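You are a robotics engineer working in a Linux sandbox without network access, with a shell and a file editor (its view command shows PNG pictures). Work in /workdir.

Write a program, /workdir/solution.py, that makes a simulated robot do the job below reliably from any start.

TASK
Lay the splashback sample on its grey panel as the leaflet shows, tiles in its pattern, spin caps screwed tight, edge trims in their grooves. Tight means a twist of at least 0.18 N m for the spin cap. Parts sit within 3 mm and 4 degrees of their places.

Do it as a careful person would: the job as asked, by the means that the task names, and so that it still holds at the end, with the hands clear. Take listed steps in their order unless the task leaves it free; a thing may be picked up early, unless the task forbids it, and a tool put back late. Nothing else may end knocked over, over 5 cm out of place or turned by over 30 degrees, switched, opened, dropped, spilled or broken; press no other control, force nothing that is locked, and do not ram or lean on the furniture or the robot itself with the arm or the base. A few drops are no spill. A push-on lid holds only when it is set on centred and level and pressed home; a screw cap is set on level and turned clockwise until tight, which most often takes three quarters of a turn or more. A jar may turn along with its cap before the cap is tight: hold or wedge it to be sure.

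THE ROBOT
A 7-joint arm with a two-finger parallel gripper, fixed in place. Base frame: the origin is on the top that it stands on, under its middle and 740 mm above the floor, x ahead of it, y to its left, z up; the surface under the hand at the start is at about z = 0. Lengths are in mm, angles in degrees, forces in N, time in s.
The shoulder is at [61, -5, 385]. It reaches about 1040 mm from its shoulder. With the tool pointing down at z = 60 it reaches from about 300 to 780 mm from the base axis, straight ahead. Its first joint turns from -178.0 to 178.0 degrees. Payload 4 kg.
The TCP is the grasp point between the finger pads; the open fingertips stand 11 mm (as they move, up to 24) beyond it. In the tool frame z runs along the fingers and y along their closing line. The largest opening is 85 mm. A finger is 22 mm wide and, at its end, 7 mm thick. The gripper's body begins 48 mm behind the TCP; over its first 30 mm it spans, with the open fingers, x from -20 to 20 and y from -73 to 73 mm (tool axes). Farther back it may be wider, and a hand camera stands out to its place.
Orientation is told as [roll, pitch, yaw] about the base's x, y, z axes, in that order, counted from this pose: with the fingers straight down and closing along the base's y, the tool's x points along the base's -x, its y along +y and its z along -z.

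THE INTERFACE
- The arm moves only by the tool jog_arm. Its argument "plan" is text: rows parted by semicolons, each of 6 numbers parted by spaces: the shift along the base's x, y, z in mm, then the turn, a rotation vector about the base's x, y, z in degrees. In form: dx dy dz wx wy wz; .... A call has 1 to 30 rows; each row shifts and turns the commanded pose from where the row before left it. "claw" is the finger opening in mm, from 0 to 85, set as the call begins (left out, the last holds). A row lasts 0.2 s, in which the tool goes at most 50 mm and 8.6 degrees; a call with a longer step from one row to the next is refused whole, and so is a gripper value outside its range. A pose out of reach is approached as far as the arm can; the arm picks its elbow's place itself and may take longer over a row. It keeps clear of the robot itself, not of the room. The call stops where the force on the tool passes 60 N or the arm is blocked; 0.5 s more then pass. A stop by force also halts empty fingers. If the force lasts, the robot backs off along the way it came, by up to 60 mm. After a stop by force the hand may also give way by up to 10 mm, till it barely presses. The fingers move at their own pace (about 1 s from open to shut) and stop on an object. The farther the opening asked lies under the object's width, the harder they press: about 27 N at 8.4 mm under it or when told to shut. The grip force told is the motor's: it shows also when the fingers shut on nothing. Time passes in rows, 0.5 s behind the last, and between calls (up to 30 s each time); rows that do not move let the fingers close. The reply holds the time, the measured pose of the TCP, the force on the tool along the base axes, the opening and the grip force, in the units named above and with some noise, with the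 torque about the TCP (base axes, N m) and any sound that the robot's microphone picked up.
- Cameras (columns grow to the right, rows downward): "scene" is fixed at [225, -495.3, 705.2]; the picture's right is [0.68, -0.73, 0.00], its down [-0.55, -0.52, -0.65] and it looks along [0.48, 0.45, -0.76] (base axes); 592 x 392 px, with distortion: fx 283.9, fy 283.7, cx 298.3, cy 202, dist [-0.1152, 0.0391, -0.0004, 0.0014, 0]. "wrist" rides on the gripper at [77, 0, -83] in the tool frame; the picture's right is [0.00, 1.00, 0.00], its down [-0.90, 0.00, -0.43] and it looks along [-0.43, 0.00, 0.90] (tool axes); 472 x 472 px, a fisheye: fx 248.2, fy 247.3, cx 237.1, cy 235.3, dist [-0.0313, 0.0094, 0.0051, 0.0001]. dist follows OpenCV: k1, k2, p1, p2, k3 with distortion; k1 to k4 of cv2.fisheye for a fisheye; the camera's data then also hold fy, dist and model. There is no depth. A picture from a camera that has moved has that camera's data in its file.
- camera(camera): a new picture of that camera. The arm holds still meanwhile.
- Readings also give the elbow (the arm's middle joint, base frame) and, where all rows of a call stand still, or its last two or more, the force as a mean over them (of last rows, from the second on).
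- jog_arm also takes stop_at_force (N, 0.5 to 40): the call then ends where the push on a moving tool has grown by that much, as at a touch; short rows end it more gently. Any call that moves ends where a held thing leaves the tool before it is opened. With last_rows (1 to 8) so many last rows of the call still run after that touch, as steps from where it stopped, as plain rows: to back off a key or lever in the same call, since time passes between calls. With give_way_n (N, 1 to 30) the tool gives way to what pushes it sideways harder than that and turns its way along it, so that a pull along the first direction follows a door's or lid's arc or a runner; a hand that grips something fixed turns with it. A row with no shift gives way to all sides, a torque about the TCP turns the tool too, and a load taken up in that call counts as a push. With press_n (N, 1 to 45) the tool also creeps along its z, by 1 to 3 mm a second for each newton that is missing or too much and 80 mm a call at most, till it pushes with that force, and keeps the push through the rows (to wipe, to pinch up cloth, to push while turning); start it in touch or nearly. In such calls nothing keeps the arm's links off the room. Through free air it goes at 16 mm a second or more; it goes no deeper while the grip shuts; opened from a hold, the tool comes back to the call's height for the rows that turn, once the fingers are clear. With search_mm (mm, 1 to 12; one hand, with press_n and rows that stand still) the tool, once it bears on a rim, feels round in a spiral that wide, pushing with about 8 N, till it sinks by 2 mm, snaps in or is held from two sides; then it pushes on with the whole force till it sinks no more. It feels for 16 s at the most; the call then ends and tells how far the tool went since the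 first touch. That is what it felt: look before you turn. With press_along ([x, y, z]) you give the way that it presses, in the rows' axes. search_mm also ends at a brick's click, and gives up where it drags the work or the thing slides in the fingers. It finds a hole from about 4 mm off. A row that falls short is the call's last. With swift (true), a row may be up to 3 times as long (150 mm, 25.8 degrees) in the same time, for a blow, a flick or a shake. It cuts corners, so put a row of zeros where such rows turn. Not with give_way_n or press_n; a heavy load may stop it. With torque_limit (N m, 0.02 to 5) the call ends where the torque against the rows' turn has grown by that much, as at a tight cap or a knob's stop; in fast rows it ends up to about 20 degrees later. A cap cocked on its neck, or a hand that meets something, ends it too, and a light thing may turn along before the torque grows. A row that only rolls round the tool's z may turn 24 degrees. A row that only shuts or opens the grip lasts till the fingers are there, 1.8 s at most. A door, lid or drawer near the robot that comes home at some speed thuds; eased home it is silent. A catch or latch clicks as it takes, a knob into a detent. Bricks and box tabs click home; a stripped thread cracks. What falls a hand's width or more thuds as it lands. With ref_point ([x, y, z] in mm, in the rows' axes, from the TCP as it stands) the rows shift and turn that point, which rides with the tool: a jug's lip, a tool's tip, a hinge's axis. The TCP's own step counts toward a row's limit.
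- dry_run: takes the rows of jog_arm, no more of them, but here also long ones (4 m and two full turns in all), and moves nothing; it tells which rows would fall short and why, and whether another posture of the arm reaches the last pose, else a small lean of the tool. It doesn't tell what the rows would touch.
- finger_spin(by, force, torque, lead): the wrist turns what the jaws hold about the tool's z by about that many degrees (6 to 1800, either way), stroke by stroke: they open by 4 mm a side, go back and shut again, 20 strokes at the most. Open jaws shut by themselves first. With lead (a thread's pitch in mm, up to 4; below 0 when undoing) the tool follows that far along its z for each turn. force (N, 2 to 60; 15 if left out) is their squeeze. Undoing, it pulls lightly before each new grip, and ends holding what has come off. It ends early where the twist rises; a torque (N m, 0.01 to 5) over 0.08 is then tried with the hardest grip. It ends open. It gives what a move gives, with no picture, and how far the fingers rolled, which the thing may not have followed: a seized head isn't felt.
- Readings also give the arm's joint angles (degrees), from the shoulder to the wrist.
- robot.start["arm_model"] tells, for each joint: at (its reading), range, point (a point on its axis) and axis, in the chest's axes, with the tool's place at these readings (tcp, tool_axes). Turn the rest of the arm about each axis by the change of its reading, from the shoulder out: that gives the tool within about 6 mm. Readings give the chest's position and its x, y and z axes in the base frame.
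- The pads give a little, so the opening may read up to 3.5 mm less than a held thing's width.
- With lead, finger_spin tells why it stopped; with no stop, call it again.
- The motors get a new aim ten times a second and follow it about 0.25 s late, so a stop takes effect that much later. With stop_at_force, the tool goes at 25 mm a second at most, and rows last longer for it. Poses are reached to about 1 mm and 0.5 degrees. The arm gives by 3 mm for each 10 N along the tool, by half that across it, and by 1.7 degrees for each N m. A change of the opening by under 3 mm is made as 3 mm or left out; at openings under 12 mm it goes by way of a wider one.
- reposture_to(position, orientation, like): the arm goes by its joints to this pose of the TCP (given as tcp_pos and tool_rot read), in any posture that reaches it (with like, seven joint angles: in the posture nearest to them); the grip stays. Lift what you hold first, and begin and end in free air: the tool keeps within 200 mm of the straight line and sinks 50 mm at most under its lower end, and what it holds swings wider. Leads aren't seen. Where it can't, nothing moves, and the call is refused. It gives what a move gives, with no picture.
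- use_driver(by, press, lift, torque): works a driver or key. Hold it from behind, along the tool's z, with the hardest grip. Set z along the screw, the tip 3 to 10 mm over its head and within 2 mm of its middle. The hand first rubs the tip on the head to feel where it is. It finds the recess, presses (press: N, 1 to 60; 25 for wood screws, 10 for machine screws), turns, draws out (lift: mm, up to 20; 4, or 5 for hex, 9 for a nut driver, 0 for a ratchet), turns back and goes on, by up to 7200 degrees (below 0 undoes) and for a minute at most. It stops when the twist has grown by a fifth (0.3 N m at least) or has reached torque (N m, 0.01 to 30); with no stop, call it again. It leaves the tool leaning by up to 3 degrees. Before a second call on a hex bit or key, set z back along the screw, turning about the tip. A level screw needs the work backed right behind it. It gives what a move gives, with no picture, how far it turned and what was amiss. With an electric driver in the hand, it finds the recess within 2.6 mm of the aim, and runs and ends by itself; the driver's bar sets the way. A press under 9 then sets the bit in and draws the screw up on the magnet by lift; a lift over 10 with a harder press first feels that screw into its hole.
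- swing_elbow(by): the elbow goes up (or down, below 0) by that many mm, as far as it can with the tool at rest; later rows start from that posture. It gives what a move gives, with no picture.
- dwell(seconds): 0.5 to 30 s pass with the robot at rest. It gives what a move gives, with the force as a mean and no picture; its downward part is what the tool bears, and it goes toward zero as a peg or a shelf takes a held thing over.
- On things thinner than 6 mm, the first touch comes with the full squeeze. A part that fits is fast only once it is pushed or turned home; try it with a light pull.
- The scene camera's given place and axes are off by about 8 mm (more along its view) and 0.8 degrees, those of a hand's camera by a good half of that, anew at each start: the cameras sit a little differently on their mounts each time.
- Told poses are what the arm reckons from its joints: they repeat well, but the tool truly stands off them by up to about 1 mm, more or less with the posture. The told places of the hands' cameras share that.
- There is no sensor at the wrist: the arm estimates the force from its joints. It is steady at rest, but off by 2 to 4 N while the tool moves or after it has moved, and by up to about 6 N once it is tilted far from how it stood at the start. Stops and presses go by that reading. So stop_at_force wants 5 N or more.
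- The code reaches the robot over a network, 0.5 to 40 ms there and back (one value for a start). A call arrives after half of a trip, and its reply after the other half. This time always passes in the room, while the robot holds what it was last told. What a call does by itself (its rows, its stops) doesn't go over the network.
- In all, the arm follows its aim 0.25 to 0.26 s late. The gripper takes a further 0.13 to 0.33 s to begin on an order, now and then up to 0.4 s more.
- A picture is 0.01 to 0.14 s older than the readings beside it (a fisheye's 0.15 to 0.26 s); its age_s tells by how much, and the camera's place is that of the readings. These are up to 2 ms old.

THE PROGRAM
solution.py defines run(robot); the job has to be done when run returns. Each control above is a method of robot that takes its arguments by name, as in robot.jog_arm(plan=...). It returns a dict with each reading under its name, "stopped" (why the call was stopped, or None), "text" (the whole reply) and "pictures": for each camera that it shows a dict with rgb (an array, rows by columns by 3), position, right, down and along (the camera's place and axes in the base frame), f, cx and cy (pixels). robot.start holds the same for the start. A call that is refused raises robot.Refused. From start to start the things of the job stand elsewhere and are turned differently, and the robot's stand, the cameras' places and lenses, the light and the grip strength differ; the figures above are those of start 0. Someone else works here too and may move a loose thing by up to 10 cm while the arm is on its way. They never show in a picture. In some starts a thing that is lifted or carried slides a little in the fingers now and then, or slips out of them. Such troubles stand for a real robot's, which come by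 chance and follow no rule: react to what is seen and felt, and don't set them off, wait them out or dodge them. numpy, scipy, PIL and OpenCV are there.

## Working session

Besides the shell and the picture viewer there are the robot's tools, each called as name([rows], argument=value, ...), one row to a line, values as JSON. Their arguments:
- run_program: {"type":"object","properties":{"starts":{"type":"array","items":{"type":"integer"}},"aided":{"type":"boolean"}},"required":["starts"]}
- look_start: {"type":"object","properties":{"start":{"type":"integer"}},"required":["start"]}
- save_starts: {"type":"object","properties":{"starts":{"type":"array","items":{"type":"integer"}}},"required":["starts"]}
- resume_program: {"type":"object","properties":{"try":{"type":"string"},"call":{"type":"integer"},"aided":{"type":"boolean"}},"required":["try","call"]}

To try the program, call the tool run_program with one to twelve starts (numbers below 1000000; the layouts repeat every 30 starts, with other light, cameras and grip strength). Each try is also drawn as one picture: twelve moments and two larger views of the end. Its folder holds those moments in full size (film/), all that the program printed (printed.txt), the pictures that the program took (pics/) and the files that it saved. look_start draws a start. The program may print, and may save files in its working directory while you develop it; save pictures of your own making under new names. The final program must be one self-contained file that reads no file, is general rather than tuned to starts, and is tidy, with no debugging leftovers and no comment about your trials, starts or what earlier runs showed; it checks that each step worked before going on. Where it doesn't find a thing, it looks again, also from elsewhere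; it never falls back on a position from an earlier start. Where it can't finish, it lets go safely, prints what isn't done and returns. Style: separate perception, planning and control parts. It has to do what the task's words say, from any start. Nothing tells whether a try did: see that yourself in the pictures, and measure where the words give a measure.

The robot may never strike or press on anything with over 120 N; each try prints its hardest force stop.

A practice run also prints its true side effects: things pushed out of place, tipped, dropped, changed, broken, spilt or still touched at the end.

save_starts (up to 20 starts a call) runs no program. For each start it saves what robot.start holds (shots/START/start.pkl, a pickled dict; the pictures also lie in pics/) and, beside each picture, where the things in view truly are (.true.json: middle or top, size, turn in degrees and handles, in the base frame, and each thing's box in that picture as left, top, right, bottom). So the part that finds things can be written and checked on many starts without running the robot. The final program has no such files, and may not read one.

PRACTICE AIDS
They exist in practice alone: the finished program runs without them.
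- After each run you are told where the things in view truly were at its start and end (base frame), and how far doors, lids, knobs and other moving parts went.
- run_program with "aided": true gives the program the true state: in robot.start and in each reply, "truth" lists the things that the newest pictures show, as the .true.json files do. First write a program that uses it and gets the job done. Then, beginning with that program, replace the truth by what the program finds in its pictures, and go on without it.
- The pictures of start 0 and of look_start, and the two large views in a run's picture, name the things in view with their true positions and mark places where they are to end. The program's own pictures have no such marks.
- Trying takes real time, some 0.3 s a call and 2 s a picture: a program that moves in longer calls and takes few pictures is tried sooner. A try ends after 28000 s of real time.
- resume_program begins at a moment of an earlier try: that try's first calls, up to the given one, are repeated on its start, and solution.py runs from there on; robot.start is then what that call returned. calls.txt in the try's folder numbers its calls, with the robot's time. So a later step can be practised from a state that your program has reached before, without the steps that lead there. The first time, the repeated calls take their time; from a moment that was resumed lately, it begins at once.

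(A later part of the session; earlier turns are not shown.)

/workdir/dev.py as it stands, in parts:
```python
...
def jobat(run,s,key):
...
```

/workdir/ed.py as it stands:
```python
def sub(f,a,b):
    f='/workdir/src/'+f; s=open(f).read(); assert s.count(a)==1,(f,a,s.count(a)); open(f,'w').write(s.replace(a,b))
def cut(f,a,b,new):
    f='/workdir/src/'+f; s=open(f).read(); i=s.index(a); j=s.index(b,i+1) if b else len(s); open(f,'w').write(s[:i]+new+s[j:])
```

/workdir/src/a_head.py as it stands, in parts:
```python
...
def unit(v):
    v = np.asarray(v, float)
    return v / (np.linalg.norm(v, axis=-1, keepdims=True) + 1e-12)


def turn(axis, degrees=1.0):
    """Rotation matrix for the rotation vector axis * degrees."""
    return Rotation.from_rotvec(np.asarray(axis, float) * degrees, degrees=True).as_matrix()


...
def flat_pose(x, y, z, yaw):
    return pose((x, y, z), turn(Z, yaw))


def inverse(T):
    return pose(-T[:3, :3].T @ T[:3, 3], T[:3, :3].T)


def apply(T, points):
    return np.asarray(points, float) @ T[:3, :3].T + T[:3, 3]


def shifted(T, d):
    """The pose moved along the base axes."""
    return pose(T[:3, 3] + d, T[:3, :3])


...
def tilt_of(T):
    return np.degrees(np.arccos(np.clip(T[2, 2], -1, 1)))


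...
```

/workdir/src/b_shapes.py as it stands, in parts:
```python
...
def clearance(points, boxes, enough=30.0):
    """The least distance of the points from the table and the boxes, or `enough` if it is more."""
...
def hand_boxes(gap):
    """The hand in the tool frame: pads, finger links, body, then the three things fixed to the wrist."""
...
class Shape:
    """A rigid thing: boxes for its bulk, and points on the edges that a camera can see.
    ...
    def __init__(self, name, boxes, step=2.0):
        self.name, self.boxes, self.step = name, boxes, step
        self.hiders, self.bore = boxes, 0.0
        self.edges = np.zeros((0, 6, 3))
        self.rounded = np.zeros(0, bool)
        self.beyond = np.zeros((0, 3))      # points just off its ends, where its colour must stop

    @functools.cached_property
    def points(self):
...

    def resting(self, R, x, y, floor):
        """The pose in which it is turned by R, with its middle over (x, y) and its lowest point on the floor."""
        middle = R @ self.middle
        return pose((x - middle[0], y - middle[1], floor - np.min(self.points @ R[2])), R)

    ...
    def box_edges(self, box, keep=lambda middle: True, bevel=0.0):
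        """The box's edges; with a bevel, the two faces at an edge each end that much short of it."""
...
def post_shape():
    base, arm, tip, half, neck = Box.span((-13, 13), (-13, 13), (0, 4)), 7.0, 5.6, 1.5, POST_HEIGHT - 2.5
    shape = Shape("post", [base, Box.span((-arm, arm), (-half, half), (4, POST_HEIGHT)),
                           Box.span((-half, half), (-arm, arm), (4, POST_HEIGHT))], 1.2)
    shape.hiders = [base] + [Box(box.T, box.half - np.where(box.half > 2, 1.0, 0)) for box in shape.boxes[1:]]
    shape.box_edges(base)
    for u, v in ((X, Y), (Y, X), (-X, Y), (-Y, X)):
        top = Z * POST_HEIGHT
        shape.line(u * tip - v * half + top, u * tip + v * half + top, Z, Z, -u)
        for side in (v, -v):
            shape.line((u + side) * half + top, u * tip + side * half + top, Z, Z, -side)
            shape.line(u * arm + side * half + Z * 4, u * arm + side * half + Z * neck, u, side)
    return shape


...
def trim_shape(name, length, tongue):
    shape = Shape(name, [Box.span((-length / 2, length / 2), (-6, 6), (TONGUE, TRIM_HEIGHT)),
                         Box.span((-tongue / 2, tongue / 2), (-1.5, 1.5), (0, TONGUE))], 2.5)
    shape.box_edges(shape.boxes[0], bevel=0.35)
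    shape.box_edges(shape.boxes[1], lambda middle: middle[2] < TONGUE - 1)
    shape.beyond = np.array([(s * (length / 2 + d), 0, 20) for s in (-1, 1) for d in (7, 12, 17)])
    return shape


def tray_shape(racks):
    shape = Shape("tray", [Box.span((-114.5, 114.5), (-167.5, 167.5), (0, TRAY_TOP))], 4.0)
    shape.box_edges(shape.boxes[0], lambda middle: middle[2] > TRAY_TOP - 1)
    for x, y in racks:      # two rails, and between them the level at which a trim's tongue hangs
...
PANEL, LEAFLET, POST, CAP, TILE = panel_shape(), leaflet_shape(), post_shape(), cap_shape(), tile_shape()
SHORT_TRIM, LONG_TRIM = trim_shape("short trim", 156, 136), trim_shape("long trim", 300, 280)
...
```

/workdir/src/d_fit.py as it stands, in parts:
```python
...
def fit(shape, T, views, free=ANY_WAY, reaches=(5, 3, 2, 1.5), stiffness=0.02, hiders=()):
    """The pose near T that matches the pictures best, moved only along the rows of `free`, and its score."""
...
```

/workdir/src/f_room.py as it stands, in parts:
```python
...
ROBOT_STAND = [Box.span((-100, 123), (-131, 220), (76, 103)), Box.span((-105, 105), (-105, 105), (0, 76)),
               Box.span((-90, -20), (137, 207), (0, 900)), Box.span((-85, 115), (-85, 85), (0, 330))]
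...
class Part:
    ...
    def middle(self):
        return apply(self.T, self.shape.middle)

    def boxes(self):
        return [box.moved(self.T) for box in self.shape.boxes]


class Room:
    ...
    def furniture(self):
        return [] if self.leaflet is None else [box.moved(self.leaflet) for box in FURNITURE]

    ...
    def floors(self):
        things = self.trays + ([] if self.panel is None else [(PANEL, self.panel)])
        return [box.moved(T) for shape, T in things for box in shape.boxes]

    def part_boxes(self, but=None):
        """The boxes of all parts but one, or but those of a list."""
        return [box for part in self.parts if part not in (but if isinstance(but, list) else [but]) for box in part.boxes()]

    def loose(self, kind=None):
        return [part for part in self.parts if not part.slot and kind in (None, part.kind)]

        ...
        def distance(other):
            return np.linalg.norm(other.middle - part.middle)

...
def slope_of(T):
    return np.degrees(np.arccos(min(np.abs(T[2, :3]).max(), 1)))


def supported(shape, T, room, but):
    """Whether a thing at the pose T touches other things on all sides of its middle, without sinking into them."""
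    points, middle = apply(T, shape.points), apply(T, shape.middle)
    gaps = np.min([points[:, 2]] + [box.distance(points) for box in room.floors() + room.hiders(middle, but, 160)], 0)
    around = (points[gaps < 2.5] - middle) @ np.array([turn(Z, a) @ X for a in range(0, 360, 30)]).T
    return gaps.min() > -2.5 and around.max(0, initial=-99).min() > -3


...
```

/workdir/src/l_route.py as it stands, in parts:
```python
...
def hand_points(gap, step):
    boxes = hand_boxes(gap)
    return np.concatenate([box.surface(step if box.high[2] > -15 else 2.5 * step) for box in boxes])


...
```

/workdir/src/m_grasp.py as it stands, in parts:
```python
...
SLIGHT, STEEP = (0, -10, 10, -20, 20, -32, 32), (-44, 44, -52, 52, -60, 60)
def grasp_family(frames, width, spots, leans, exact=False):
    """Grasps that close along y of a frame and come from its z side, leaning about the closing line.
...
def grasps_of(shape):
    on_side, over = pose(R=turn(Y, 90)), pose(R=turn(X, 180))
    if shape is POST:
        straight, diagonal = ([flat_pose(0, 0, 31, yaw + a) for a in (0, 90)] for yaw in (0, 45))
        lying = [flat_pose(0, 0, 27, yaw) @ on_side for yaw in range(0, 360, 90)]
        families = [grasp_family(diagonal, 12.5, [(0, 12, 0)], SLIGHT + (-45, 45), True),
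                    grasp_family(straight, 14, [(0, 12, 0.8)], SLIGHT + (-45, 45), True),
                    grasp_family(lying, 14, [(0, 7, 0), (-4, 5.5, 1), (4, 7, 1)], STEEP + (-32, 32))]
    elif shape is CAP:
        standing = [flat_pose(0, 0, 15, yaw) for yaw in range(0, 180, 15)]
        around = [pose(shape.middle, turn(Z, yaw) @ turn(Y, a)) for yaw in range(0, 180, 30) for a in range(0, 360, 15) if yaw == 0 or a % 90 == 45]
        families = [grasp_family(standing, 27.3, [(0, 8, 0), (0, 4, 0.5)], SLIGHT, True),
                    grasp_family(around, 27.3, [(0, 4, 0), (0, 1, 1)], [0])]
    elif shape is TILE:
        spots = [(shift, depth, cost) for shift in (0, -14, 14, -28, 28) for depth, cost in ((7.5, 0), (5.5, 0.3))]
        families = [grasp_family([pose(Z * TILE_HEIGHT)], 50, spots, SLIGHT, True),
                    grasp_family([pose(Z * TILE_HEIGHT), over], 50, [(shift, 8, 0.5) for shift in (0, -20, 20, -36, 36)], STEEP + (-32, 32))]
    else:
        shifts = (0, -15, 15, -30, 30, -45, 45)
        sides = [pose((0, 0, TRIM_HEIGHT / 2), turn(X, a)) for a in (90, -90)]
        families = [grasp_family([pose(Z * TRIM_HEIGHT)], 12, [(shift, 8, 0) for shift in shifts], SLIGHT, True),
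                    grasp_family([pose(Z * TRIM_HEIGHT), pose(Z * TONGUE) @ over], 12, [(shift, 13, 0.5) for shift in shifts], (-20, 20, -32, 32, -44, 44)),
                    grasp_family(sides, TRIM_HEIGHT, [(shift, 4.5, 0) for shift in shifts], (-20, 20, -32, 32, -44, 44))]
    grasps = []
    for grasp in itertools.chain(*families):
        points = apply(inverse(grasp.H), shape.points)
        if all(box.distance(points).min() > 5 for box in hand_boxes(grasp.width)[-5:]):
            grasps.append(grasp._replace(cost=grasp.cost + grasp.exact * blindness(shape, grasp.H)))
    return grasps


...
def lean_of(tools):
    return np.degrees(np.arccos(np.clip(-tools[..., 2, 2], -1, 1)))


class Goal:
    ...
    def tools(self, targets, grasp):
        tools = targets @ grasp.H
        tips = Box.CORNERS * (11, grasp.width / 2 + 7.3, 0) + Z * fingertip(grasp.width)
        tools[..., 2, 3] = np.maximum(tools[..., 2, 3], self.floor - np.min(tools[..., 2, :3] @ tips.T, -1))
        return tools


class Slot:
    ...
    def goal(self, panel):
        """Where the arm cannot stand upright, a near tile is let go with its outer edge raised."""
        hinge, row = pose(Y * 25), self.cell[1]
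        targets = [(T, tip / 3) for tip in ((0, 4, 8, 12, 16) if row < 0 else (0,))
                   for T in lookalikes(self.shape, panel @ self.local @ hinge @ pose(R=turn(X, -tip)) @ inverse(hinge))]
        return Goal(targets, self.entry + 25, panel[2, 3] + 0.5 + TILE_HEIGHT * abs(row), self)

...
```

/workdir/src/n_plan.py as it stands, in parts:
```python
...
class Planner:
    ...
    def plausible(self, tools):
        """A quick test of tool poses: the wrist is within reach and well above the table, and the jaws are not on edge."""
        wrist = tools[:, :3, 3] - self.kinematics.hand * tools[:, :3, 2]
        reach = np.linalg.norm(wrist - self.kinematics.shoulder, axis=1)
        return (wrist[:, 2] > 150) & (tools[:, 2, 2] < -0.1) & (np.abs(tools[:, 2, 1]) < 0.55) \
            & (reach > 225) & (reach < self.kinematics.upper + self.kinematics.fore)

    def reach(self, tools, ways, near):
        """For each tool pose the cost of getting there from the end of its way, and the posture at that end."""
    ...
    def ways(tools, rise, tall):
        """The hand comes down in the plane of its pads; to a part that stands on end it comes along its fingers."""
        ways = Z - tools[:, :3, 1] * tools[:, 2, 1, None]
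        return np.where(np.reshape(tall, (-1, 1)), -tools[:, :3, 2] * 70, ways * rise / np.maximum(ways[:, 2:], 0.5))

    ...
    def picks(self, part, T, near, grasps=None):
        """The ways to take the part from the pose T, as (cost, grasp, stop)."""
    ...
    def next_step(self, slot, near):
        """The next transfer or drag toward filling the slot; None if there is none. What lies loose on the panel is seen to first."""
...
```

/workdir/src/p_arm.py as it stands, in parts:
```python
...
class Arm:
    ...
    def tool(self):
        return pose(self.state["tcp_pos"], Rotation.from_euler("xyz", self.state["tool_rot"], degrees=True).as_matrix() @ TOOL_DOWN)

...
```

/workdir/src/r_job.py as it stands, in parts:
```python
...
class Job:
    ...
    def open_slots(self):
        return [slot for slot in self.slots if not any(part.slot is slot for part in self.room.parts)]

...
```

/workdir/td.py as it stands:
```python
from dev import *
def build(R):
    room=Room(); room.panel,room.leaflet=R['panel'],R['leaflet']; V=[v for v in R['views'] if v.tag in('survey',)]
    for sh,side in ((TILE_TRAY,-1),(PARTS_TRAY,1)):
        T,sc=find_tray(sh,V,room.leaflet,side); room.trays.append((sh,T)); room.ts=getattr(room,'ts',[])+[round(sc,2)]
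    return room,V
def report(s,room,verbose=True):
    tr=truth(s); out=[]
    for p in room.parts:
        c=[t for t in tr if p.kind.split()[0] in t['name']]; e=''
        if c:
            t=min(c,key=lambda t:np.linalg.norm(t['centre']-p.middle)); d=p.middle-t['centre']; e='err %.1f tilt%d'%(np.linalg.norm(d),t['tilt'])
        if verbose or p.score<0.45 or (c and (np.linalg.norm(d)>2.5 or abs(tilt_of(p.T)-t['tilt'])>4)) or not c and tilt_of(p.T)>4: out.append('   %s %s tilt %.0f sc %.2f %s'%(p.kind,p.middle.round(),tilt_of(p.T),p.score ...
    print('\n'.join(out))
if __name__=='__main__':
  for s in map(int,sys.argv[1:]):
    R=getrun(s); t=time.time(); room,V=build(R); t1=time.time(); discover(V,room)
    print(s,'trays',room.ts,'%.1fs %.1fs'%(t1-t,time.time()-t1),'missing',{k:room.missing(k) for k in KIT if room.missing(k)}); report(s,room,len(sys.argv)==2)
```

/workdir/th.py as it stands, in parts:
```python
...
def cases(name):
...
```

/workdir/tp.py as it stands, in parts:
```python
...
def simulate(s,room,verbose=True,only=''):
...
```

```bash
cd /workdir && sed -n 1,62p src/e_find.py; grep -n "PAINTS" -A14 src/c_cam.py | sed -n 1,60p; cat dev.py | head -90; cat src/x_exp.py e5.py
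```

```text
def lattice(*ranges):
    return np.array(list(itertools.product(*ranges)), float)


def painted(shape, T, shifts, views, paint):
    """For each shift, the share of the shape's upper faces that shows the paint, less what shows it beyond its ends."""
    def share(points):
        pixels = [view.project(points + shifts[:, None]) for view in views]
        return sum(sample(view.paints[paint], at).sum(1) for view, at in zip(views, pixels)) \
            / (1 + sum(sample(view.clear, at).sum(1) for view, at in zip(views, pixels)))

    return share(shape.skin(T)) - (0.3 * share(apply(T, shape.beyond)) if len(shape.beyond) else 0)


def search(shape, poses, shifts, views, keep=3, paint=None, points=60):
    """The few best of the given poses, each moved by the shift that lays its edges on those of the pictures."""
    results = []
    for T in poses:
        colour = painted(shape, T, shifts, views, paint) if paint else np.zeros(len(shifts))
        likely = colour >= colour.max() - 0.25
        total, seen = np.zeros(np.sum(likely)), 0.1 * points * len(views)
        for view in views:
            edges = shape.visible(apply(inverse(T), view.pose[:3, 3]))
            edges = edges[::len(edges) // points + 1]
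            if len(edges):
                at = apply(T, edges[:, 0])
                dx, dy = unit(view.project(apply(T, edges[:, 0] + 0.2 * edges[:, 1])) - view.project(at)).T
                pixels = view.project(at + shifts[likely, None])
                total = total + np.einsum("snk,nk->s", sample(view.grain, pixels), np.c_[dx * dx - dy * dy, 2 * dx * dy])
                seen = seen + sample(view.clear, pixels).sum(1)
        merit = total / seen + 0.7 * colour[likely]
        results.append((merit.max(), shifted(T, shifts[likely][merit.argmax()])))
    return [T for _, T in sorted(results, key=lambda result: -result[0])[:keep]]


def facing(views, point, count):
    """The nearest few pictures that show the point."""
    around = point + lattice((-12, 12), (-12, 12), [0])
    return sorted((view for view in views if view.shows(around).all()), key=lambda view: np.linalg.norm(view.pose[:3, 3] - point))[:count]


def best_fit(shape, guesses, views, **options):
    return max((fit(shape, T, views, **options) for T in guesses), key=lambda result: result[1], default=(None, 0.0))


def blobs(mask, least):
    """The pixels (column, row) of each patch of the mask that has at least so many."""
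    labels, _ = ndimage.label(mask)
    found = [np.argwhere(labels[box] == n + 1)[:, ::-1] + (box[1].start, box[0].start)
             for n, box in enumerate(ndimage.find_objects(labels)) if labels[box].size >= least]
    return [pixels.astype(float) for pixels in found if len(pixels) >= least]


def main_axis(points):
    """Middle, heading and spreads (along, across) of points on a level plane."""
    spread, axes = np.linalg.eigh(np.cov(points[:, :2].T))
    return points.mean(0), np.degrees(np.arctan2(axes[1, 1], axes[0, 1])), np.sqrt(12 * np.abs(spread[::-1]))


def find_panel(views):
4:PAINTS = {"grey": (-0.01, 0.01), "cream": (0.03, -0.085), "wood": (0.10, -0.17), "brown": (0.12, -0.07),
5-          "blue": (-0.33, 0.33), "green": (-0.45, -0.16), "red": (0.70, -0.30)}     # chroma against the grey panel
6-
7-
8-def chroma(tone):
9-    """Log red and log blue over green."""
10-    return tone[..., [0, 2]] - tone[..., [1]]
11-
12-
13-GAMMA = 2.2         # the lens blurs the light itself, so edges are placed without bias only in grey levels to this power
14-
15-
16-class Optics:
17-    """What is learnt about the hand's camera: its error on its bracket, and the chroma that it gives to grey."""
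18-
--
66:        nearest = np.linalg.norm((chroma(tone) - self.optics.grey)[:, :, None] - list(PAINTS.values()), axis=3).argmin(2)
67:        masks = {paint: np.float32(nearest == k) * self.clear for k, paint in enumerate(PAINTS)}
68-        usual = np.median(tone[self.clear > 0, 1])
69-        masks["grey"] *= tone[..., 1] > usual - 0.6
70-        masks["cream"] *= tone[..., 1] > usual - 0.25
71-        return masks
72-
73-    def ground(self, pixels, height):
74-        """Where the rays through the pixels meet the level plane at that height."""
75-        rays, eye = self.rays(pixels), self.pose[:3, 3]
76-        return eye + rays * ((height - eye[2]) / np.minimum(rays[..., 2], -0.05))[..., None]
77-
78-    def _grain(self):
79-        """The direction of the edges, as a vector of twice its angle, with a length near 1 on a clear edge."""
80-        grey = self.tone.mean(2, keepdims=True)
81-        layers = np.dstack([grey, 1.7 * cv2.GaussianBlur(self.tone - grey, (0, 0), 0.8)])
import glob,pickle,json,time,sys
from util import rd,save,mont,bright,grid,cam,Cam,load
exec(''.join(open(f).read() for f in sorted(glob.glob('/workdir/src/[a-w]_*.py'))))
np.set_printoptions(precision=2,suppress=True,linewidth=170)
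def toolT(s): return pose(s['tcp_pos'],Rotation.from_euler('xyz',s['tool_rot'],degrees=True).as_matrix()@TOOL_DOWN)
def mkview(l,o): return View(l['pic'],toolT(l['state']),round(min(85,l['state']['finger_gap'])),o)
NOM=pose([77.2,0,-83.1],np.array([[0,1,0],[-0.9027,0,-0.4303],[-0.4303,0,0.9027]]).T)
def fview(path,gap=85,mount=np.eye(4)):
    d=json.load(open(path+'.json')); d['rgb']=rd(path+'.png'); o=Optics(); o.mount=mount; v=View(d,np.eye(4),gap,o); return View(d,v.told@inverse(NOM),gap,o)
def draw(view,items,k=3,crop=None,g=0.7,pad=25):
    im=cv2.resize(bright(view.rgb.astype(np.uint8),g),None,fx=k,fy=k,interpolation=cv2.INTER_CUBIC); allp=[]
    for shape,T in items:
        e=shape.visible(inverse(T)[:3,:3]@view.pose[:3,3]+inverse(T)[:3,3]); p=view.project(apply(T,e[:,0])); allp.append(p)
        for u in (p+0.5)*k-0.5:
            if 0<=u[0]<im.shape[1]-1 and 0<=u[1]<im.shape[0]-1: im[int(round(u[1])),int(round(u[0]))]=(0,255,0) if k<5 else (0,255,0); cv2.circle(im,(int(round(u[0])),int(round(u[1]))),1 if k>4 else 0,(0,255,0),-1)
    if crop:
        c=(np.mean([allp[0].min(0),allp[0].max(0)],0)*k).astype(int) if len(allp[0]) else np.array([236*k]*2); h=crop*k//2
        im=cv2.copyMakeBorder(im,h,h,h,h,0); c=np.clip(c,0,472*k-1); im=im[c[1]:c[1]+2*h,c[0]:c[0]+2*h]
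    return im
def ortho(view,T,x,y,res):
    a,b=np.meshgrid(np.arange(x[0],x[1],res),np.arange(y[1],y[0],-res))
    return np.clip(cv2.remap(view.rgb,view.project(apply(T,np.stack([a,b,0*a],-1))).astype(np.float32),None,cv2.INTER_CUBIC),0,255).astype(np.uint8)
def getrun(s,run=None):
    d=sorted(glob.glob(f'/workdir/runs/{run or "*"}_start{s}/log.pkl'))[-1]; R=pickle.load(open(d,'rb'))
    o=R['optics']=Optics(); o.mount=R.get('mount',np.eye(4)); R['views']=[mkview(l,o) for l in R['log']]
    for v,l in zip(R['views'],R['log']): v.tag=l['tag']
    if 'grey' in R: o.grey=R['grey']
    elif 'panel' in R: o.grey=chroma(shade([v for v in R['views'] if v.tag=='cal'],apply(R['panel'],lattice(range(-140,141,10),range(-70,71,10),[0]))))
    return R
def truth(s):
    out={}
    for c in ('scene','wrist'):
        for t in json.load(open(f'/workdir/shots/{s%30}/pics/000_{c}.true.json'))['things']: out[(t['name'],tuple(t['centre']))]=t
    return list(out.values())
def mosaic(V,T,x,y,res):
    a,b=np.meshgrid(np.arange(x[0],x[1],res),np.arange(y[1],y[0],-res)); P=apply(T,np.stack([a,b,0*a],-1)); out=np.zeros(a.shape+(3,),np.uint8); best=np.full(a.shape,1e9)
    for v in V:
        px=v.project(P).astype(np.float32); d=np.linalg.norm(P-v.pose[:3,3],axis=-1)+1e6*(cv2.remap(v.clear,px,None,cv2.INTER_LINEAR)<0.99); m=d<best; best[m]=d[m]
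        out[m]=np.clip(cv2.remap(v.rgb,px,None,cv2.INTER_CUBIC),0,255)[m]
    return out
def jobat(run,s,key):
    R=pickle.load(open(f'/workdir/runs/{run}_start{s}/log.pkl','rb')); S=R['snaps'][key] if key is not None else R
    st=pickle.load(open(f'/workdir/shots/{int(s)%30}/start.pkl','rb'))
    class P: start=st
    job=Job(P()); r=job.room; r.panel,r.leaflet,r.unexplored=S['panel'],S['leaflet'],0.0; r.trays=list(zip((TILE_TRAY,PARTS_TRAY),S['trays']))
    job.slots=slots_for({(-1, -1): 'green', (-1, 0): 'cream', (-1, 1): 'blue', (0, -1): 'cream', (0, 0): 'blue', (0, 1): 'green', (1, -1): 'blue', (1, 0): 'green', (1, 1): 'cream'})
    job.arm.optics.mount,job.arm.optics.grey=S['mount'],S['grey']
    for k,T,sc,sl in S['parts']:
        p=Part(k,T,sc); p.slot=next((x for x in job.slots if x.name==sl),None); r.parts.append(p)
    job.log=R['log']; job.view=lambda i: mkview(R['log'][i],job.arm.optics)
    return job
def trace(*a): print('#',*[('%.2f'%x if isinstance(x,(float,np.floating)) else x) for x in a])

import re, pickle, time, traceback, base64, zlib
LOG=[]; TAG=['']; OUT=open('trace.txt','w'); NCALL=[0]
def trace(*a):
    print('#',*[('%.2f'%x if isinstance(x,(float,np.floating)) else x) for x in a],file=OUT,flush=True)
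def look(self):
    self.command("dwell", seconds=0.5)
    o=self.robot.camera(camera="wrist"); NCALL[0]+=1
    LOG.append(dict(pic=o['pictures']['wrist'],state={k:v for k,v in self.state.items() if k not in('pictures','truth')},tag=TAG[0],truth=o.get('truth'),call=NCALL[0]))
    print('   pic',len(LOG)-1,file=OUT)
    return View(o["pictures"]["wrist"], self.tool, round(self.gap), self.optics)
Arm.look=look
_command=Arm.command
def command(self,name,**k):
    NCALL[0]+=1
    try: r=_command(self,name,**k)
    except self.robot.Refused as e:
        print('   REFUSED',name,np.round(k.get('position',0)),np.round(k.get('like',0)),e,file=OUT); raise
    s=self.state; extra=[l for l in s['text'].split('\n') if l.split(':')[0].strip() not in ('t','tcp_pos','tool_rot','force','torque','finger_gap','grip_force','joint angles','elbow','chest position','chest axes','')]
    if name!='dwell' or 'heard' in s['text']: print('  ',NCALL[0],name[:4],s['t'],s['tcp_pos'],s['tool_rot'],'F',s['force'],'M',s['torque'][2],'g',s['finger_gap'],s['grip_force'],np.round(s['joint angles']).astype(int).tolist() if name[0]=='r' else '',{a:b for a,b in k.items() if a not in('plan','position','orientation','like')} or '',r or '',re.sub(r'joints allow.*?\]|mean force.*?\]|the commanded pose.*?got\.?','',' '.join(extra))[:420],file=OUT,flush=True)
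    return r
Arm.command=command
np.set_printoptions(precision=2,suppress=True,linewidth=170)
def snap(job):
    r=job.room
    return dict(panel=r.panel,leaflet=r.leaflet,trays=[T for _,T in r.trays],parts=[(p.kind,p.T,p.score,p.slot and p.slot.name) for p in r.parts],mount=job.arm.optics.mount,grey=job.arm.optics.grey,kinds=[s.kind for s in job.slots],call=NCALL[0],aim=job.arm.aim)
PAT={(-1, -1): 'green', (-1, 0): 'cream', (-1, 1): 'blue', (0, -1): 'cream', (0, 0): 'blue', (0, 1): 'green', (1, -1): 'blue', (1, 0): 'green', (1, 1): 'cream'}
def restore(job,S):
    r=job.room; r.panel,r.leaflet,r.unexplored=S['panel'],S['leaflet'],0.0; r.trays=list(zip((TILE_TRAY,PARTS_TRAY),S['trays'])); job.slots=slots_for(PAT)
    job.arm.optics.mount,job.arm.optics.grey=S['mount'],S['grey']; job.arm.aim=S['aim']; NCALL[0]=S['call']; r.parts=[]
    for k,T,sc,sl in S['parts']:
        p=Part(k,T,sc); p.slot=next((s for s in job.slots if s.name==sl),None); r.parts.append(p)
SNAPS={}
def dump(job):
    pickle.dump(dict(log=LOG,snaps=SNAPS,**snap(job)),open('log.pkl','wb'))

def true_near(p,name=""):
    name="tile" if name in COLOURS else name
    tr=LOG[-1].get('truth') or []
    c=[t for t in tr if name in t['name']]
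    if not c: return None
    t=min(c,key=lambda t:np.linalg.norm(np.array(t['centre'])-p)); return 'T%s y%d t%d'%(t['centre'],t['yaw'],t['tilt']) if np.linalg.norm(np.array(t['centre'])-p)<60 else None
def resumed(robot,call=None):
    st=dict(robot.start); st.update(SNAP['start'])
    class P:
        start=st; Refused=robot.Refused
        def __getattr__(s,n): return getattr(robot,n)
    if 'tcp_pos' not in st: st.update({k:v for k,v in robot.dwell(seconds=0.5).items() if k!='pictures'})
    job=Job(P()); restore(job,SNAP)
    if call: job.arm.aim=job.arm.tool; NCALL[0]=call
    return job
def mark(job,slot):
    name=slot.name if slot else 'end'; TAG[0]=name; SNAPS.setdefault(name,snap(job)); SNAPS[NCALL[0]]=snap(job); trace('=====',name,NCALL[0])
def main(robot,job=None):
    try:
        if job: job.assemble()
        else:
            job=Job(robot); TAG[0]='high'; job.find_work(); TAG[0]='cal'; job.calibrate(); TAG[0]='survey'; job.survey(); prepare(job); job.assemble()
    except Trouble as t: print('Giving up',t); trace('GIVING UP',t)
    except Exception: traceback.print_exc(file=OUT); print(traceback.format_exc()[-200:])
    try: job.finish()
    except Exception: traceback.print_exc(file=OUT); print(traceback.format_exc()[-200:])
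    dump(job)
def prepare(job): pass
def run(robot): main(robot)
```

View /workdir/v/a.png

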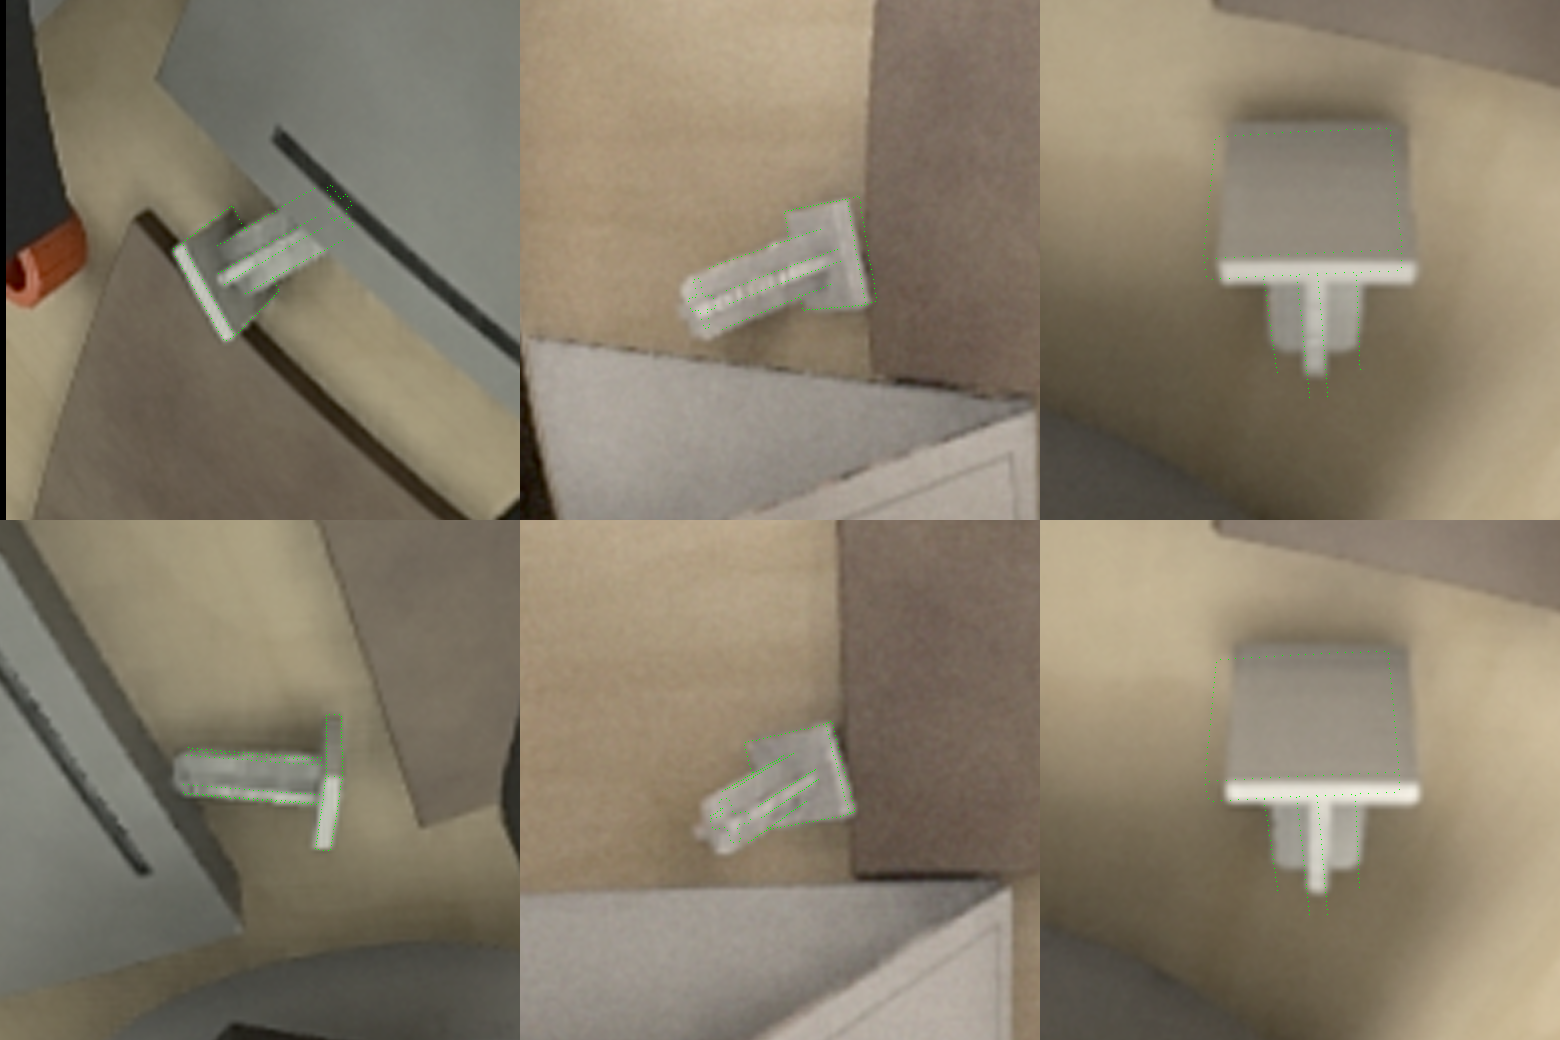

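```bash
cd /workdir && cat ed.py tp.py t8.py th.py && grep -n "resting_turn\|slope_of" src/*.py | cut -c1-150 && sed -n '/^def find_tray/,/^def /p' src/e_find.py
```

```text
def sub(f,a,b):
    f='/workdir/src/'+f; s=open(f).read(); assert s.count(a)==1,(f,a,s.count(a)); open(f,'w').write(s.replace(a,b))
def cut(f,a,b,new):
    f='/workdir/src/'+f; s=open(f).read(); i=s.index(a); j=s.index(b,i+1) if b else len(s); open(f,'w').write(s[:i]+new+s[j:])
from td import *
PAT={(-1, -1): 'green', (-1, 0): 'cream', (-1, 1): 'blue', (0, -1): 'cream', (0, 0): 'blue', (0, 1): 'green', (1, -1): 'blue', (1, 0): 'green', (1, 1): 'cream'}
def simulate(s,room,verbose=True,only=''):
    st=load(s%30); pl=Planner(Router(Kinematics(st),room)); q=np.array(st['joint angles'])
    for slot in slots_for(PAT):
        if any(p.slot and p.slot.name==slot.name for p in room.parts): continue
        p=None
        for k in range(6 if only in slot.name else 0):
            t=time.time(); r=pl.next_step(slot,q)
            if not r: print(s,slot.name,'NONE',[(p.middle.round(),round(tilt_of(p.T))) for p in room.loose(slot.kind)],'%.1fs'%(time.time()-t)); break
            if isinstance(r,Drag): print(s,slot.name,'DRAG',r.part.kind,r.shift.round(),round(lean_of(r.stop.tool)),'%.1fs'%(time.time()-t)); r.part.T=shifted(r.part.T,r.shift); q=r.stop.posture; continue
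            a,b=r.pick,r.place
            if verbose or not r.goal.slot or r.cost>12: print(s,slot.name,'' if r.goal.slot else 'PARK %s %s'%(r.part.kind,r.target[:3,3].round()),'c %.1f w'%r.cost,r.grasp.width,'tilt %.0f>%.0f lean %.0f %.0f'%(tilt_of(r.part.T),tilt_of(r.target),lean_of(a.tool),lean_of(b.tool)),a.opening,b.opening,'%.1fs'%(time.time()-t))
            if pl.router.route(q,a.posture,hand_points(85,11.0)) is None: print('   no way to pick')
            room.parts.remove(r.part)
            if pl.router.route(a.posture,b.posture,np.r_[hand_points(round(r.grasp.width),11.0),apply(inverse(r.grasp.H),r.part.shape.points[::3])]) is None: print('   no way to place')
            room.parts.append(r.part)
            q=b.posture; r.part.T=r.target
            if r.goal.slot: p=r.part; break
        if room.loose(slot.kind):
            p=p or room.loose(slot.kind)[0]; p.T,p.slot=room.panel@slot.local,slot
            if slot.kind=='cap' and only in slot.name:
                t=time.time(); stop,sw=pl.strokes(p.T,q)
                if verbose or not stop or lean_of(stop.tool)>1: print('   strokes',stop and (round(lean_of(stop.tool)),stop.posture.round()),sw,'%.1fs'%(time.time()-t))
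if __name__=='__main__':
  for s in map(int,sys.argv[1:]):
    R=getrun(s); room,V=build(R); discover(V,room); room.unexplored=0; simulate(s,room,len(sys.argv)==2)
from dev import *
from tp import PAT
def loadroom(s):
    panel,leaflet,trays,parts=pickle.load(open(f'room{s}.pkl','rb')); room=Room(); room.panel,room.leaflet,room.unexplored=panel,leaflet,0; room.trays=list(zip((TILE_TRAY,PARTS_TRAY),trays)); room.parts=[Part(k,T,1) for k,T in parts]
    st=load(s%30); return room,Planner(Router(Kinematics(st),room)),np.array(st['joint angles'])
if __name__=='__main__':
    room,pl,q=loadroom(1); part=room.loose('long trim')[0]; room.parts=[p for p in room.parts if 'trim' in p.kind]
    print(inverse(room.leaflet)@part.T)
    G=grasps_of(part.shape); tools=part.T@np.array([g.H for g in G]); ways=pl.ways(tools,50,False); c,post=pl.reach(tools,ways,q)
    for n in np.flatnonzero(pl.plausible(tools)):
        pts=apply(tools[n],hand_points(32,5.0))
        print(round(lean_of(tools[n])),G[n].H[0,3].round(),c[n].round(1),[round(clearance(pts,[b],40),1) for b in room.floors()[1:3]+room.furniture()], round(clearance(pts,room.part_boxes(part)),1))
from dev import *
D=pickle.load(open('hold.pkl','rb'))
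def cases(name):
  for d in D:
    if d['name']!=name: continue
    o=Optics(); o.mount,o.grey=d['mount'],d['grey']; v=mkview(d['l'],o); t=d['t']; shape=POST if name=='post' else SHORT_TRIM
    ty=v.tool[:3,1]; yaw=t['yaw'] if name=='post' else yaw_of(v.tool)
    c=[]
    for sg in (1,-1):
        Rm=turn(ty,sg*t['tilt'])@turn(Z,yaw); T=pose(np.array(t['centre'])-Rm@shape.middle,Rm); c.append((fit(shape,T,[v],SLIDING)[1],sg,T))
    T=max(c,key=lambda x:x[:2])[2]
    yield d,v,Part('post' if name=='post' else 'short trim',T,1),T
if __name__=='__main__':
  for name in ('trim','post'):
    rows=[]
    for d,v,part,T in cases(name):
        view=v; grasp=inverse(T)@v.tool
        axes, believed = np.kron(np.eye(2), view.tool[:3, :3].T), T
        kept = fit(part.shape, believed, [view], axes, (3, 2, 1.5), np.array([1.5, 3, 5, 8, 4, 6]))
        pads = view.tool @ pose(Z * 15)
        poses = [pads @ pose(R=turn(Y, a)) @ inverse(pads) @ believed for a in range(-42, 43, 3)]
        shifts = lattice(np.arange(-14, 15, 2), [0], np.arange(-4, 15, 2)) @ axes[:3, :3]
        guesses = [believed] + search(part.shape, poses, shifts, [view], 3, part.paint)
        slid = best_fit(part.shape, guesses, [view], free=axes, stiffness=np.array([0.05, 2, 0.05, 5, 0.1, 5]))
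        e=lambda A:(axes@difference(T,A))[[0,2,4]]
        rows.append(np.r_[kept[1],slid[1]/max(kept[1],.01),e(kept[0]),e(slid[0])])
        if rows[-1][1]>1.1: print(name,d['s'],d['i'],d['t']['tilt'],rows[-1])
    rows=np.array(rows); print(name,len(rows),'mean',rows.mean(0),'sd',rows.std(0))
src/f_room.py:166:def resting_turn(T):
src/f_room.py:173:def slope_of(T):
src/f_room.py:189:    for start in (start for start in (T, *others) if slope_of(start) < (25 if "trim" in kind else 9)):
src/f_room.py:191:        for guess in (shape.resting(resting_turn(start), *middle[:2], level) for level in room.levels(middle, 12)):
src/f_room.py:197:    if flat_score > (0.85 if slope_of(T) > 3 and supported(shape, T, room, but) else 0.7) * score:
src/n_plan.py:152:        return next(iter(self.transfers(part, self.picks(part, part.T, near), self.parking(part, [resting_turn(part.T)]))), None)
def find_tray(shape, views, leaflet, side):
    """The pose of the tray on that side (-1 is left) of the leaflet, and its score."""
    poses = [leaflet @ flat_pose(340 * side, -120, 0, yaw) for yaw in range(-12, 13)]
    shifts = lattice(range(-72, 73, 4), range(-72, 73, 4), [0]) @ leaflet[:3, :3].T
    views = facing(views, poses[0][:3, 3], 4)
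    return best_fit(shape, search(shape, poses, shifts, views), views, free=SLIDING)


COLOURS = ("blue", "green", "cream")
PRINTED_CHROMA = np.array([[-0.30, 0.30], [-0.40, -0.17], [0.05, -0.13]])     # against the paper


def shade(views, points):
```

```bash
cd /workdir && cp -r src src_015 && cat > /tmp/e.py <<'EOF'
from ed import *
sub('b_shapes.py','''        self.beyond = np.zeros((0, 3))      # points just off its ends, where its colour must stop
''','''        self.beyond = np.zeros((0, 3))      # points just off its ends, where its colour must stop
        self.ups = np.r_[np.eye(3), -np.eye(3)]     # the directions that may point up when it rests on a level floor
''')
sub('b_shapes.py','''    def resting(self, R, x, y, floor):''','''    def slope(self, T):
        """The angle between the pose T and the nearest one in which the thing can rest on a level floor."""
        return np.degrees(np.arccos(min(np.max(self.ups @ T[2, :3]), 1)))

    def resting_turn(self, T):
        up = T[:3, :3] @ self.ups[np.argmax(self.ups @ T[2, :3])]
        return turn(unit(np.cross(up, Z)), self.slope(T)) @ T[:3, :3]

    def resting(self, R, x, y, floor):''')
sub('b_shapes.py','''    shape.box_edges(base)
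''','''    shape.ups = unit([Z] + [u - Z * (13 - arm) / (neck - 4) for u in (X, Y, -X, -Y)])
    shape.box_edges(base)
''')
cut('f_room.py','def resting_turn(T):','def supported(','')
sub('f_room.py','if slope_of(start) <','if shape.slope(start) <')
sub('f_room.py','shape.resting(resting_turn(start)','shape.resting(shape.resting_turn(start)')
sub('f_room.py','slope_of(T) > 3','shape.slope(T) > 3')
sub('n_plan.py','[resting_turn(part.T)]','[part.shape.resting_turn(part.T)]')
cut('m_grasp.py','''        lying = [flat_pose(0, 0, 27''','    elif shape is CAP:','''        lying, rolled, base = ([flat_pose(0, 0, z, yaw + roll) @ on_side for yaw in range(0, 360, 90) for roll in rolls]
                               for z, rolls in ((27, [0]), (27, (-22, 22)), (2, [0])))
        families = [grasp_family(diagonal, 12.5, [(0, 12, 0)], SLIGHT + (-45, 45), True),
                    grasp_family(straight, 14, [(0, 12, 0.8)], SLIGHT + (-45, 45), True),
                    grasp_family(lying, 14, [(0, 6, 0), (-4, 5, 1), (4, 6, 1), (-9, 3.5, 2)], SLIGHT + STEEP),
                    grasp_family(rolled, 14, [(0, 2.5, 2), (-6, 1.5, 2.5)], SLIGHT + STEEP[:2]),
                    grasp_family(base, 26, [(0, 3, 2), (6, 3, 2.5), (-6, 3, 2.5)], SLIGHT + STEEP[:2])]
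''')
sub('m_grasp.py','''        if all(box.distance(points).min() > 5 for box in hand_boxes(grasp.width)[-5:]):''','''        gaps = [box.distance(points).min() for box in hand_boxes(grasp.width)]
        if min(gaps) > -0.8 and min(gaps[-5:]) > 5:''')
sub('m_grasp.py','[(shift, 8, 0) for shift in shifts], SLIGHT, True)','[(shift, 7, 0) for shift in shifts], SLIGHT, True)')
sub('m_grasp.py','''TILE_HEIGHT * abs(row), self)''','''TILE_HEIGHT * (row != 0 or "trim" in self.kind), self)''')
EOF
python /tmp/e.py; cat > a1.py <<'EOF'
from dev import *
for sh in (POST,CAP,TILE,SHORT_TRIM): print(sh.name,len(grasps_of(sh)))
for s,at in ((8,(125,-162,10)),(9,(735,60,24)),(20,None)):
    job=jobat('015',s,None); room,pl=job.room,job.planner; q=job.arm.joints
    for p in room.loose('post'):
        print(s,p.middle,tilt_of(p.T),p.score, p.T[:3,2], apply(inverse(room.leaflet),p.middle))
        if tilt_of(p.T)>80: p.T=POST.resting(POST.resting_turn(p.T),*p.middle[:2],0)
        t=time.time(); picks=pl.picks(p,p.T,q); print(' picks',len(picks),[(round(c,1),g.width,round(lean_of(st.tool))) for c,g,st in sorted(picks,key=lambda x:x[0])[:8]],time.time()-t)
        G=grasps_of(POST); tools=p.T@np.array([g.H for g in G]); ways=pl.ways(tools,50,False); c,post=pl.reach(tools,ways,q); print(' plausible',pl.plausible(tools).sum(),'reach',np.isfinite(c).sum())
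        if not picks:
          for n in np.flatnonzero(np.isfinite(c))[:25]:
            pts=apply(tools[n],hand_points(21,5.0))
            print('   ',G[n].width,round(lean_of(tools[n])),c[n].round(1),[round(clearance(pts,[b],40),1) for b in ROBOT_STAND[:2]+room.furniture()], round(clearance(pts,room.floors()),1),round(clearance(pts,room.part_boxes(p)),1))
    slot=job.open_slots()[0]; r=pl.next_step(slot,q); print(' step',slot.name,r and (type(r).__name__,r.part.kind,getattr(r,'cost',0)))
EOF
python a1.py
```

```text
post 888
cap 512
tile 300
short trim 430
8 [ 124.95 -161.92   10.01] 98.92659818866856 0.7081086039543152 [ 0.91  0.39 -0.16] [ 195.09 -248.44   10.01]
 picks 4 [(np.float64(6.7), 14, 30), (np.float64(7.2), 14, 40), (np.float64(7.3), 14, 30), (np.float64(8.3), 14, 40)] 1.032590627670288
 plausible 114 reach 96
 step near right post ('Transfer', 'post', np.float64(11.342074920583693))
9 [735.47  59.97  23.61] 14.723972915825101 0.5810057520866394 [0.16 0.2  0.97] [240.57  65.89  23.61]
 picks 7 [(np.float64(6.3), 14, 33), (np.float64(6.9), 14, 45), (np.float64(7.0), 14, 33), (np.float64(7.1), 14, 33), (np.float64(7.6), 14, 45), (np.float64(7.7), 14, 33), (np.float64(8.2), 14, 57)] 1.0776309967041016
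 plausible 188 reach 98
 step near right post ('Transfer', 'post', np.float64(8.780708636528505))
20 [164.97 -77.18  11.42] 97.79468587355807 0.7344827055931091 [-0.97 -0.2  -0.14] [ 245.18 -335.02   11.42]
 picks 23 [(np.float64(4.8), 14, 35), (np.float64(5.1), 26, 35), (np.float64(5.3), 26, 35), (np.float64(5.9), 26, 35), (np.float64(6.0), 26, 35), (np.float64(6.1), 26, 35), (np.float64(6.2), 26, 35), (np.float64(6.2), 26, 23)] 0.35207343101501465
 plausible 90 reach 60
 step near right post ('Transfer', 'post', np.float64(9.299842420601319))
```

```bash
cd /workdir && cat > a1.py <<'EOF'
from tp import *
for s in (8,9,20):
    job=jobat('015',s,None); room=job.room
    for p in room.loose('post'):
        if tilt_of(p.T)>80: p.T=POST.resting(POST.resting_turn(p.T),*p.middle[:2],0)
    simulate(s,room,False)
EOF
python a1.py
```

```text
8 near right post PARK post [ 190. -386.   23.] c 11.3 w 14 tilt 99>99 lean 30 30 26 30 2.9s
8 near right post PARK post [ 193. -381.   23.] c 2.6 w 14 tilt 99>99 lean 1 1 36 30 1.8s
8 near right post PARK post [ 193. -407.   23.] c 2.0 w 14 tilt 99>99 lean 1 1 36 30 1.9s
8 near right post PARK post [ 210. -394.    9.] c 13.7 w 14 tilt 99>0 lean 29 70 36 30 1.6s
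8 near right tile  c 13.9 w 50 tilt 0>4 lean 32 32 72 60 4.8s
   strokes (8, array([-22.,  33.,   0., 135.,  11.,  19.,  15.])) 60 0.8s
8 near right cap PARK cap [377. 268.  13.] c 3.4 w 27.3 tilt 90>90 lean 0 0 49 43 0.8s
8 near right cap PARK cap [402. 261.   0.] c 11.8 w 27.3 tilt 90>0 lean 30 60 49 43 3.6s
   strokes (16, array([-42.,  45., -45., 138.,  59.,  43., 145.])) 90 0.7s
9 near right post PARK post [ 425. -218.    0.] c 8.8 w 14 tilt 15>0 lean 33 46 26 30 1.9s
9 near left tile  c 12.1 w 50 tilt 5>0 lean 15 20 72 60 4.1s
9 long trim PARK long trim [ 559. -158.  159.] c 25.6 w 25.0 tilt 100>90 lean 23 70 47 41 2.3s
20 near right post PARK post [471. -86.  23.] c 9.3 w 26 tilt 99>99 lean 35 35 48 42 1.2s
20 near right post PARK post [ 450. -106.    9.] c 10.4 w 14 tilt 99>0 lean 41 58 36 30 1.5s
20 long trim PARK long trim [317. 479. 159.] c 26.3 w 25.0 tilt 90>90 lean 32 58 47 41 2.5s
20 right trim PARK short trim [411. 469.  87.] c 27.4 w 25.0 tilt 90>90 lean 20 70 47 41 1.8s
```

```bash
cd /workdir && cat > /tmp/e.py <<'EOF'
from ed import *
sub('b_shapes.py','''    shape.beyond = np.array([(s * (length / 2 + d), 0, 20) for s in (-1, 1) for d in (7, 12, 17)])
    return shape
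''','''    shape.beyond = np.array([(s * (length / 2 + d), 0, 20) for s in (-1, 1) for d in (7, 12, 17)])
    shape.ends = Shape("ends", shape.boxes, 0.7)
    shape.ends.box_edges(shape.boxes[0], bevel=0.35)
    edges = shape.ends.edges[np.abs(shape.ends.edges[:, 0, 0]) > length / 2 - 5]
    shape.ends.edges, shape.ends.rounded = edges, np.zeros(len(edges), bool)
    return shape
''')
sub('b_shapes.py','''        self.ups =''','''        self.ends = None                    # of a long thing, a shape with just the edges at its ends
        self.ups =''')
EOF
python /tmp/e.py; cat > a1.py <<'EOF'
from th import *
ims=[]
for d,v,part,T in cases('trim'):
    ends=part.shape.ends; ax=T[:3,0]*np.sign(T[:3,0]@v.tool[:3,0])
    ds=np.arange(-25,25.1,1.0)
    sc=np.array([fit(ends,shifted(T,ax*x),[v],np.r_[ax,0,0,0][None],(1.5,),5)[1] for x in ds])
    k=sc.argmax(); far=sc[np.abs(ds-ds[k])>2.5]
    print(d['s'],d['i'],'best',ds[k],'%.2f'%sc[k],'at0 %.2f'%sc[23:28].max(),'second %.2f'%far.max(),ds[np.abs(ds-ds[k])>2.5][far.argmax()], 'z',round(T[2,3]),'lean',round(lean_of(v.tool)))
EOF
python a1.py
```

```text
2 198 best 0.0 0.49 at0 0.49 second 0.26 -25.0 z 66 lean 0
2 199 best -1.0 0.35 at0 0.35 second 0.29 16.0 z 58 lean 2
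2 200 best -1.0 0.48 at0 0.48 second 0.28 13.0 z 88 lean 2
2 211 best 0.0 0.51 at0 0.51 second 0.30 -24.0 z 66 lean 0
2 212 best 0.0 0.29 at0 0.29 second 0.29 19.0 z 56 lean 0
2 213 best 0.0 0.50 at0 0.50 second 0.37 -16.0 z 39 lean 0
2 241 best 1.0 0.46 at0 0.46 second 0.30 -5.0 z 55 lean 0
2 242 best 1.0 0.42 at0 0.42 second 0.25 -5.0 z 83 lean 0
2 243 best 1.0 0.34 at0 0.34 second 0.24 -5.0 z 83 lean 0
12 205 best 0.0 0.50 at0 0.50 second 0.37 -16.0 z 66 lean 0
12 206 best -1.0 0.52 at0 0.52 second 0.25 17.0 z 52 lean 0
12 207 best -1.0 0.43 at0 0.43 second 0.31 -7.0 z 38 lean 0
12 218 best 3.0 0.36 at0 0.22 second 0.17 9.0 z 49 lean 32
12 219 best 6.0 0.37 at0 0.06 second 0.13 10.0 z 57 lean 34
12 230 best -1.0 0.48 at0 0.48 second 0.34 -7.0 z 78 lean 10
12 231 best 20.0 0.33 at0 0.31 second 0.31 0.0 z 87 lean 10
12 232 best 20.0 0.32 at0 0.29 second 0.31 -25.0 z 87 lean 10
12 274 best 0.0 0.28 at0 0.28 second 0.25 -5.0 z 64 lean 10
23 198 best 0.0 0.60 at0 0.60 second 0.33 -8.0 z 64 lean 0
23 199 best -1.0 0.45 at0 0.45 second 0.28 14.0 z 58 lean 3
23 200 best -1.0 0.26 at0 0.26 second 0.22 9.0 z 42 lean 3
23 221 best -1.0 0.45 at0 0.45 second 0.34 -4.0 z 55 lean 0
23 222 best -1.0 0.32 at0 0.32 second 0.28 17.0 z 54 lean 0
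23 223 best -1.0 0.31 at0 0.31 second 0.25 -25.0 z 40 lean 2
23 229 best 0.0 0.47 at0 0.47 second 0.28 -5.0 z 64 lean 10
23 230 best -1.0 0.44 at0 0.44 second 0.34 -4.0 z 54 lean 10
23 231 best -1.0 0.43 at0 0.43 second 0.29 4.0 z 40 lean 10
27 49 best 0.0 0.54 at0 0.54 second 0.24 -22.0 z 66 lean 0
27 50 best 1.0 0.47 at0 0.47 second 0.27 7.0 z 56 lean 0
27 51 best 0.0 0.25 at0 0.25 second 0.22 4.0 z 40 lean 1
27 61 best 0.0 0.51 at0 0.51 second 0.33 5.0 z 78 lean 0
27 62 best 8.0 0.31 at0 0.28 second 0.28 0.0 z 58 lean 0
27 63 best 0.0 0.38 at0 0.38 second 0.19 7.0 z 41 lean 0
27 69 best 0.0 0.39 at0 0.39 second 0.28 8.0 z 78 lean 0
27 70 best 8.0 0.31 at0 0.27 second 0.27 0.0 z 58 lean 0
27 71 best 0.0 0.45 at0 0.45 second 0.19 7.0 z 41 lean 0
29 244 best 0.0 0.39 at0 0.39 second 0.11 10.0 z 66 lean 0
29 245 best 0.0 0.42 at0 0.42 second 0.28 20.0 z 59 lean 1
29 246 best 1.0 0.40 at0 0.40 second 0.24 22.0 z 43 lean 1
29 256 best 1.0 0.42 at0 0.42 second 0.30 25.0 z 66 lean 0
29 257 best 1.0 0.33 at0 0.33 second 0.30 18.0 z 58 lean 2
29 258 best 0.0 0.33 at0 0.33 second 0.21 21.0 z 42 lean 3
29 279 best 0.0 0.45 at0 0.45 second 0.23 -16.0 z 55 lean 0
29 280 best 1.0 0.26 at0 0.26 second 0.13 -22.0 z 85 lean 0
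29 281 best 0.0 0.30 at0 0.30 second 0.14 -17.0 z 85 lean 0
6 279 best -1.0 0.63 at0 0.63 second 0.32 -18.0 z 66 lean 0
6 280 best -1.0 0.38 at0 0.38 second 0.28 15.0 z 56 lean 0
6 281 best -1.0 0.37 at0 0.37 second 0.20 -24.0 z 40 lean 0
6 292 best -1.0 0.51 at0 0.51 second 0.04 -4.0 z 63 lean 10
6 293 best -4.0 0.29 at0 0.25 second 0.25 -20.0 z 53 lean 10
6 294 best -1.0 0.54 at0 0.54 second 0.23 -25.0 z 106 lean 10
6 319 best -2.0 0.28 at0 0.28 second 0.27 25.0 z 52 lean 7
6 320 best -2.0 0.56 at0 0.56 second 0.37 -7.0 z 36 lean 8
```

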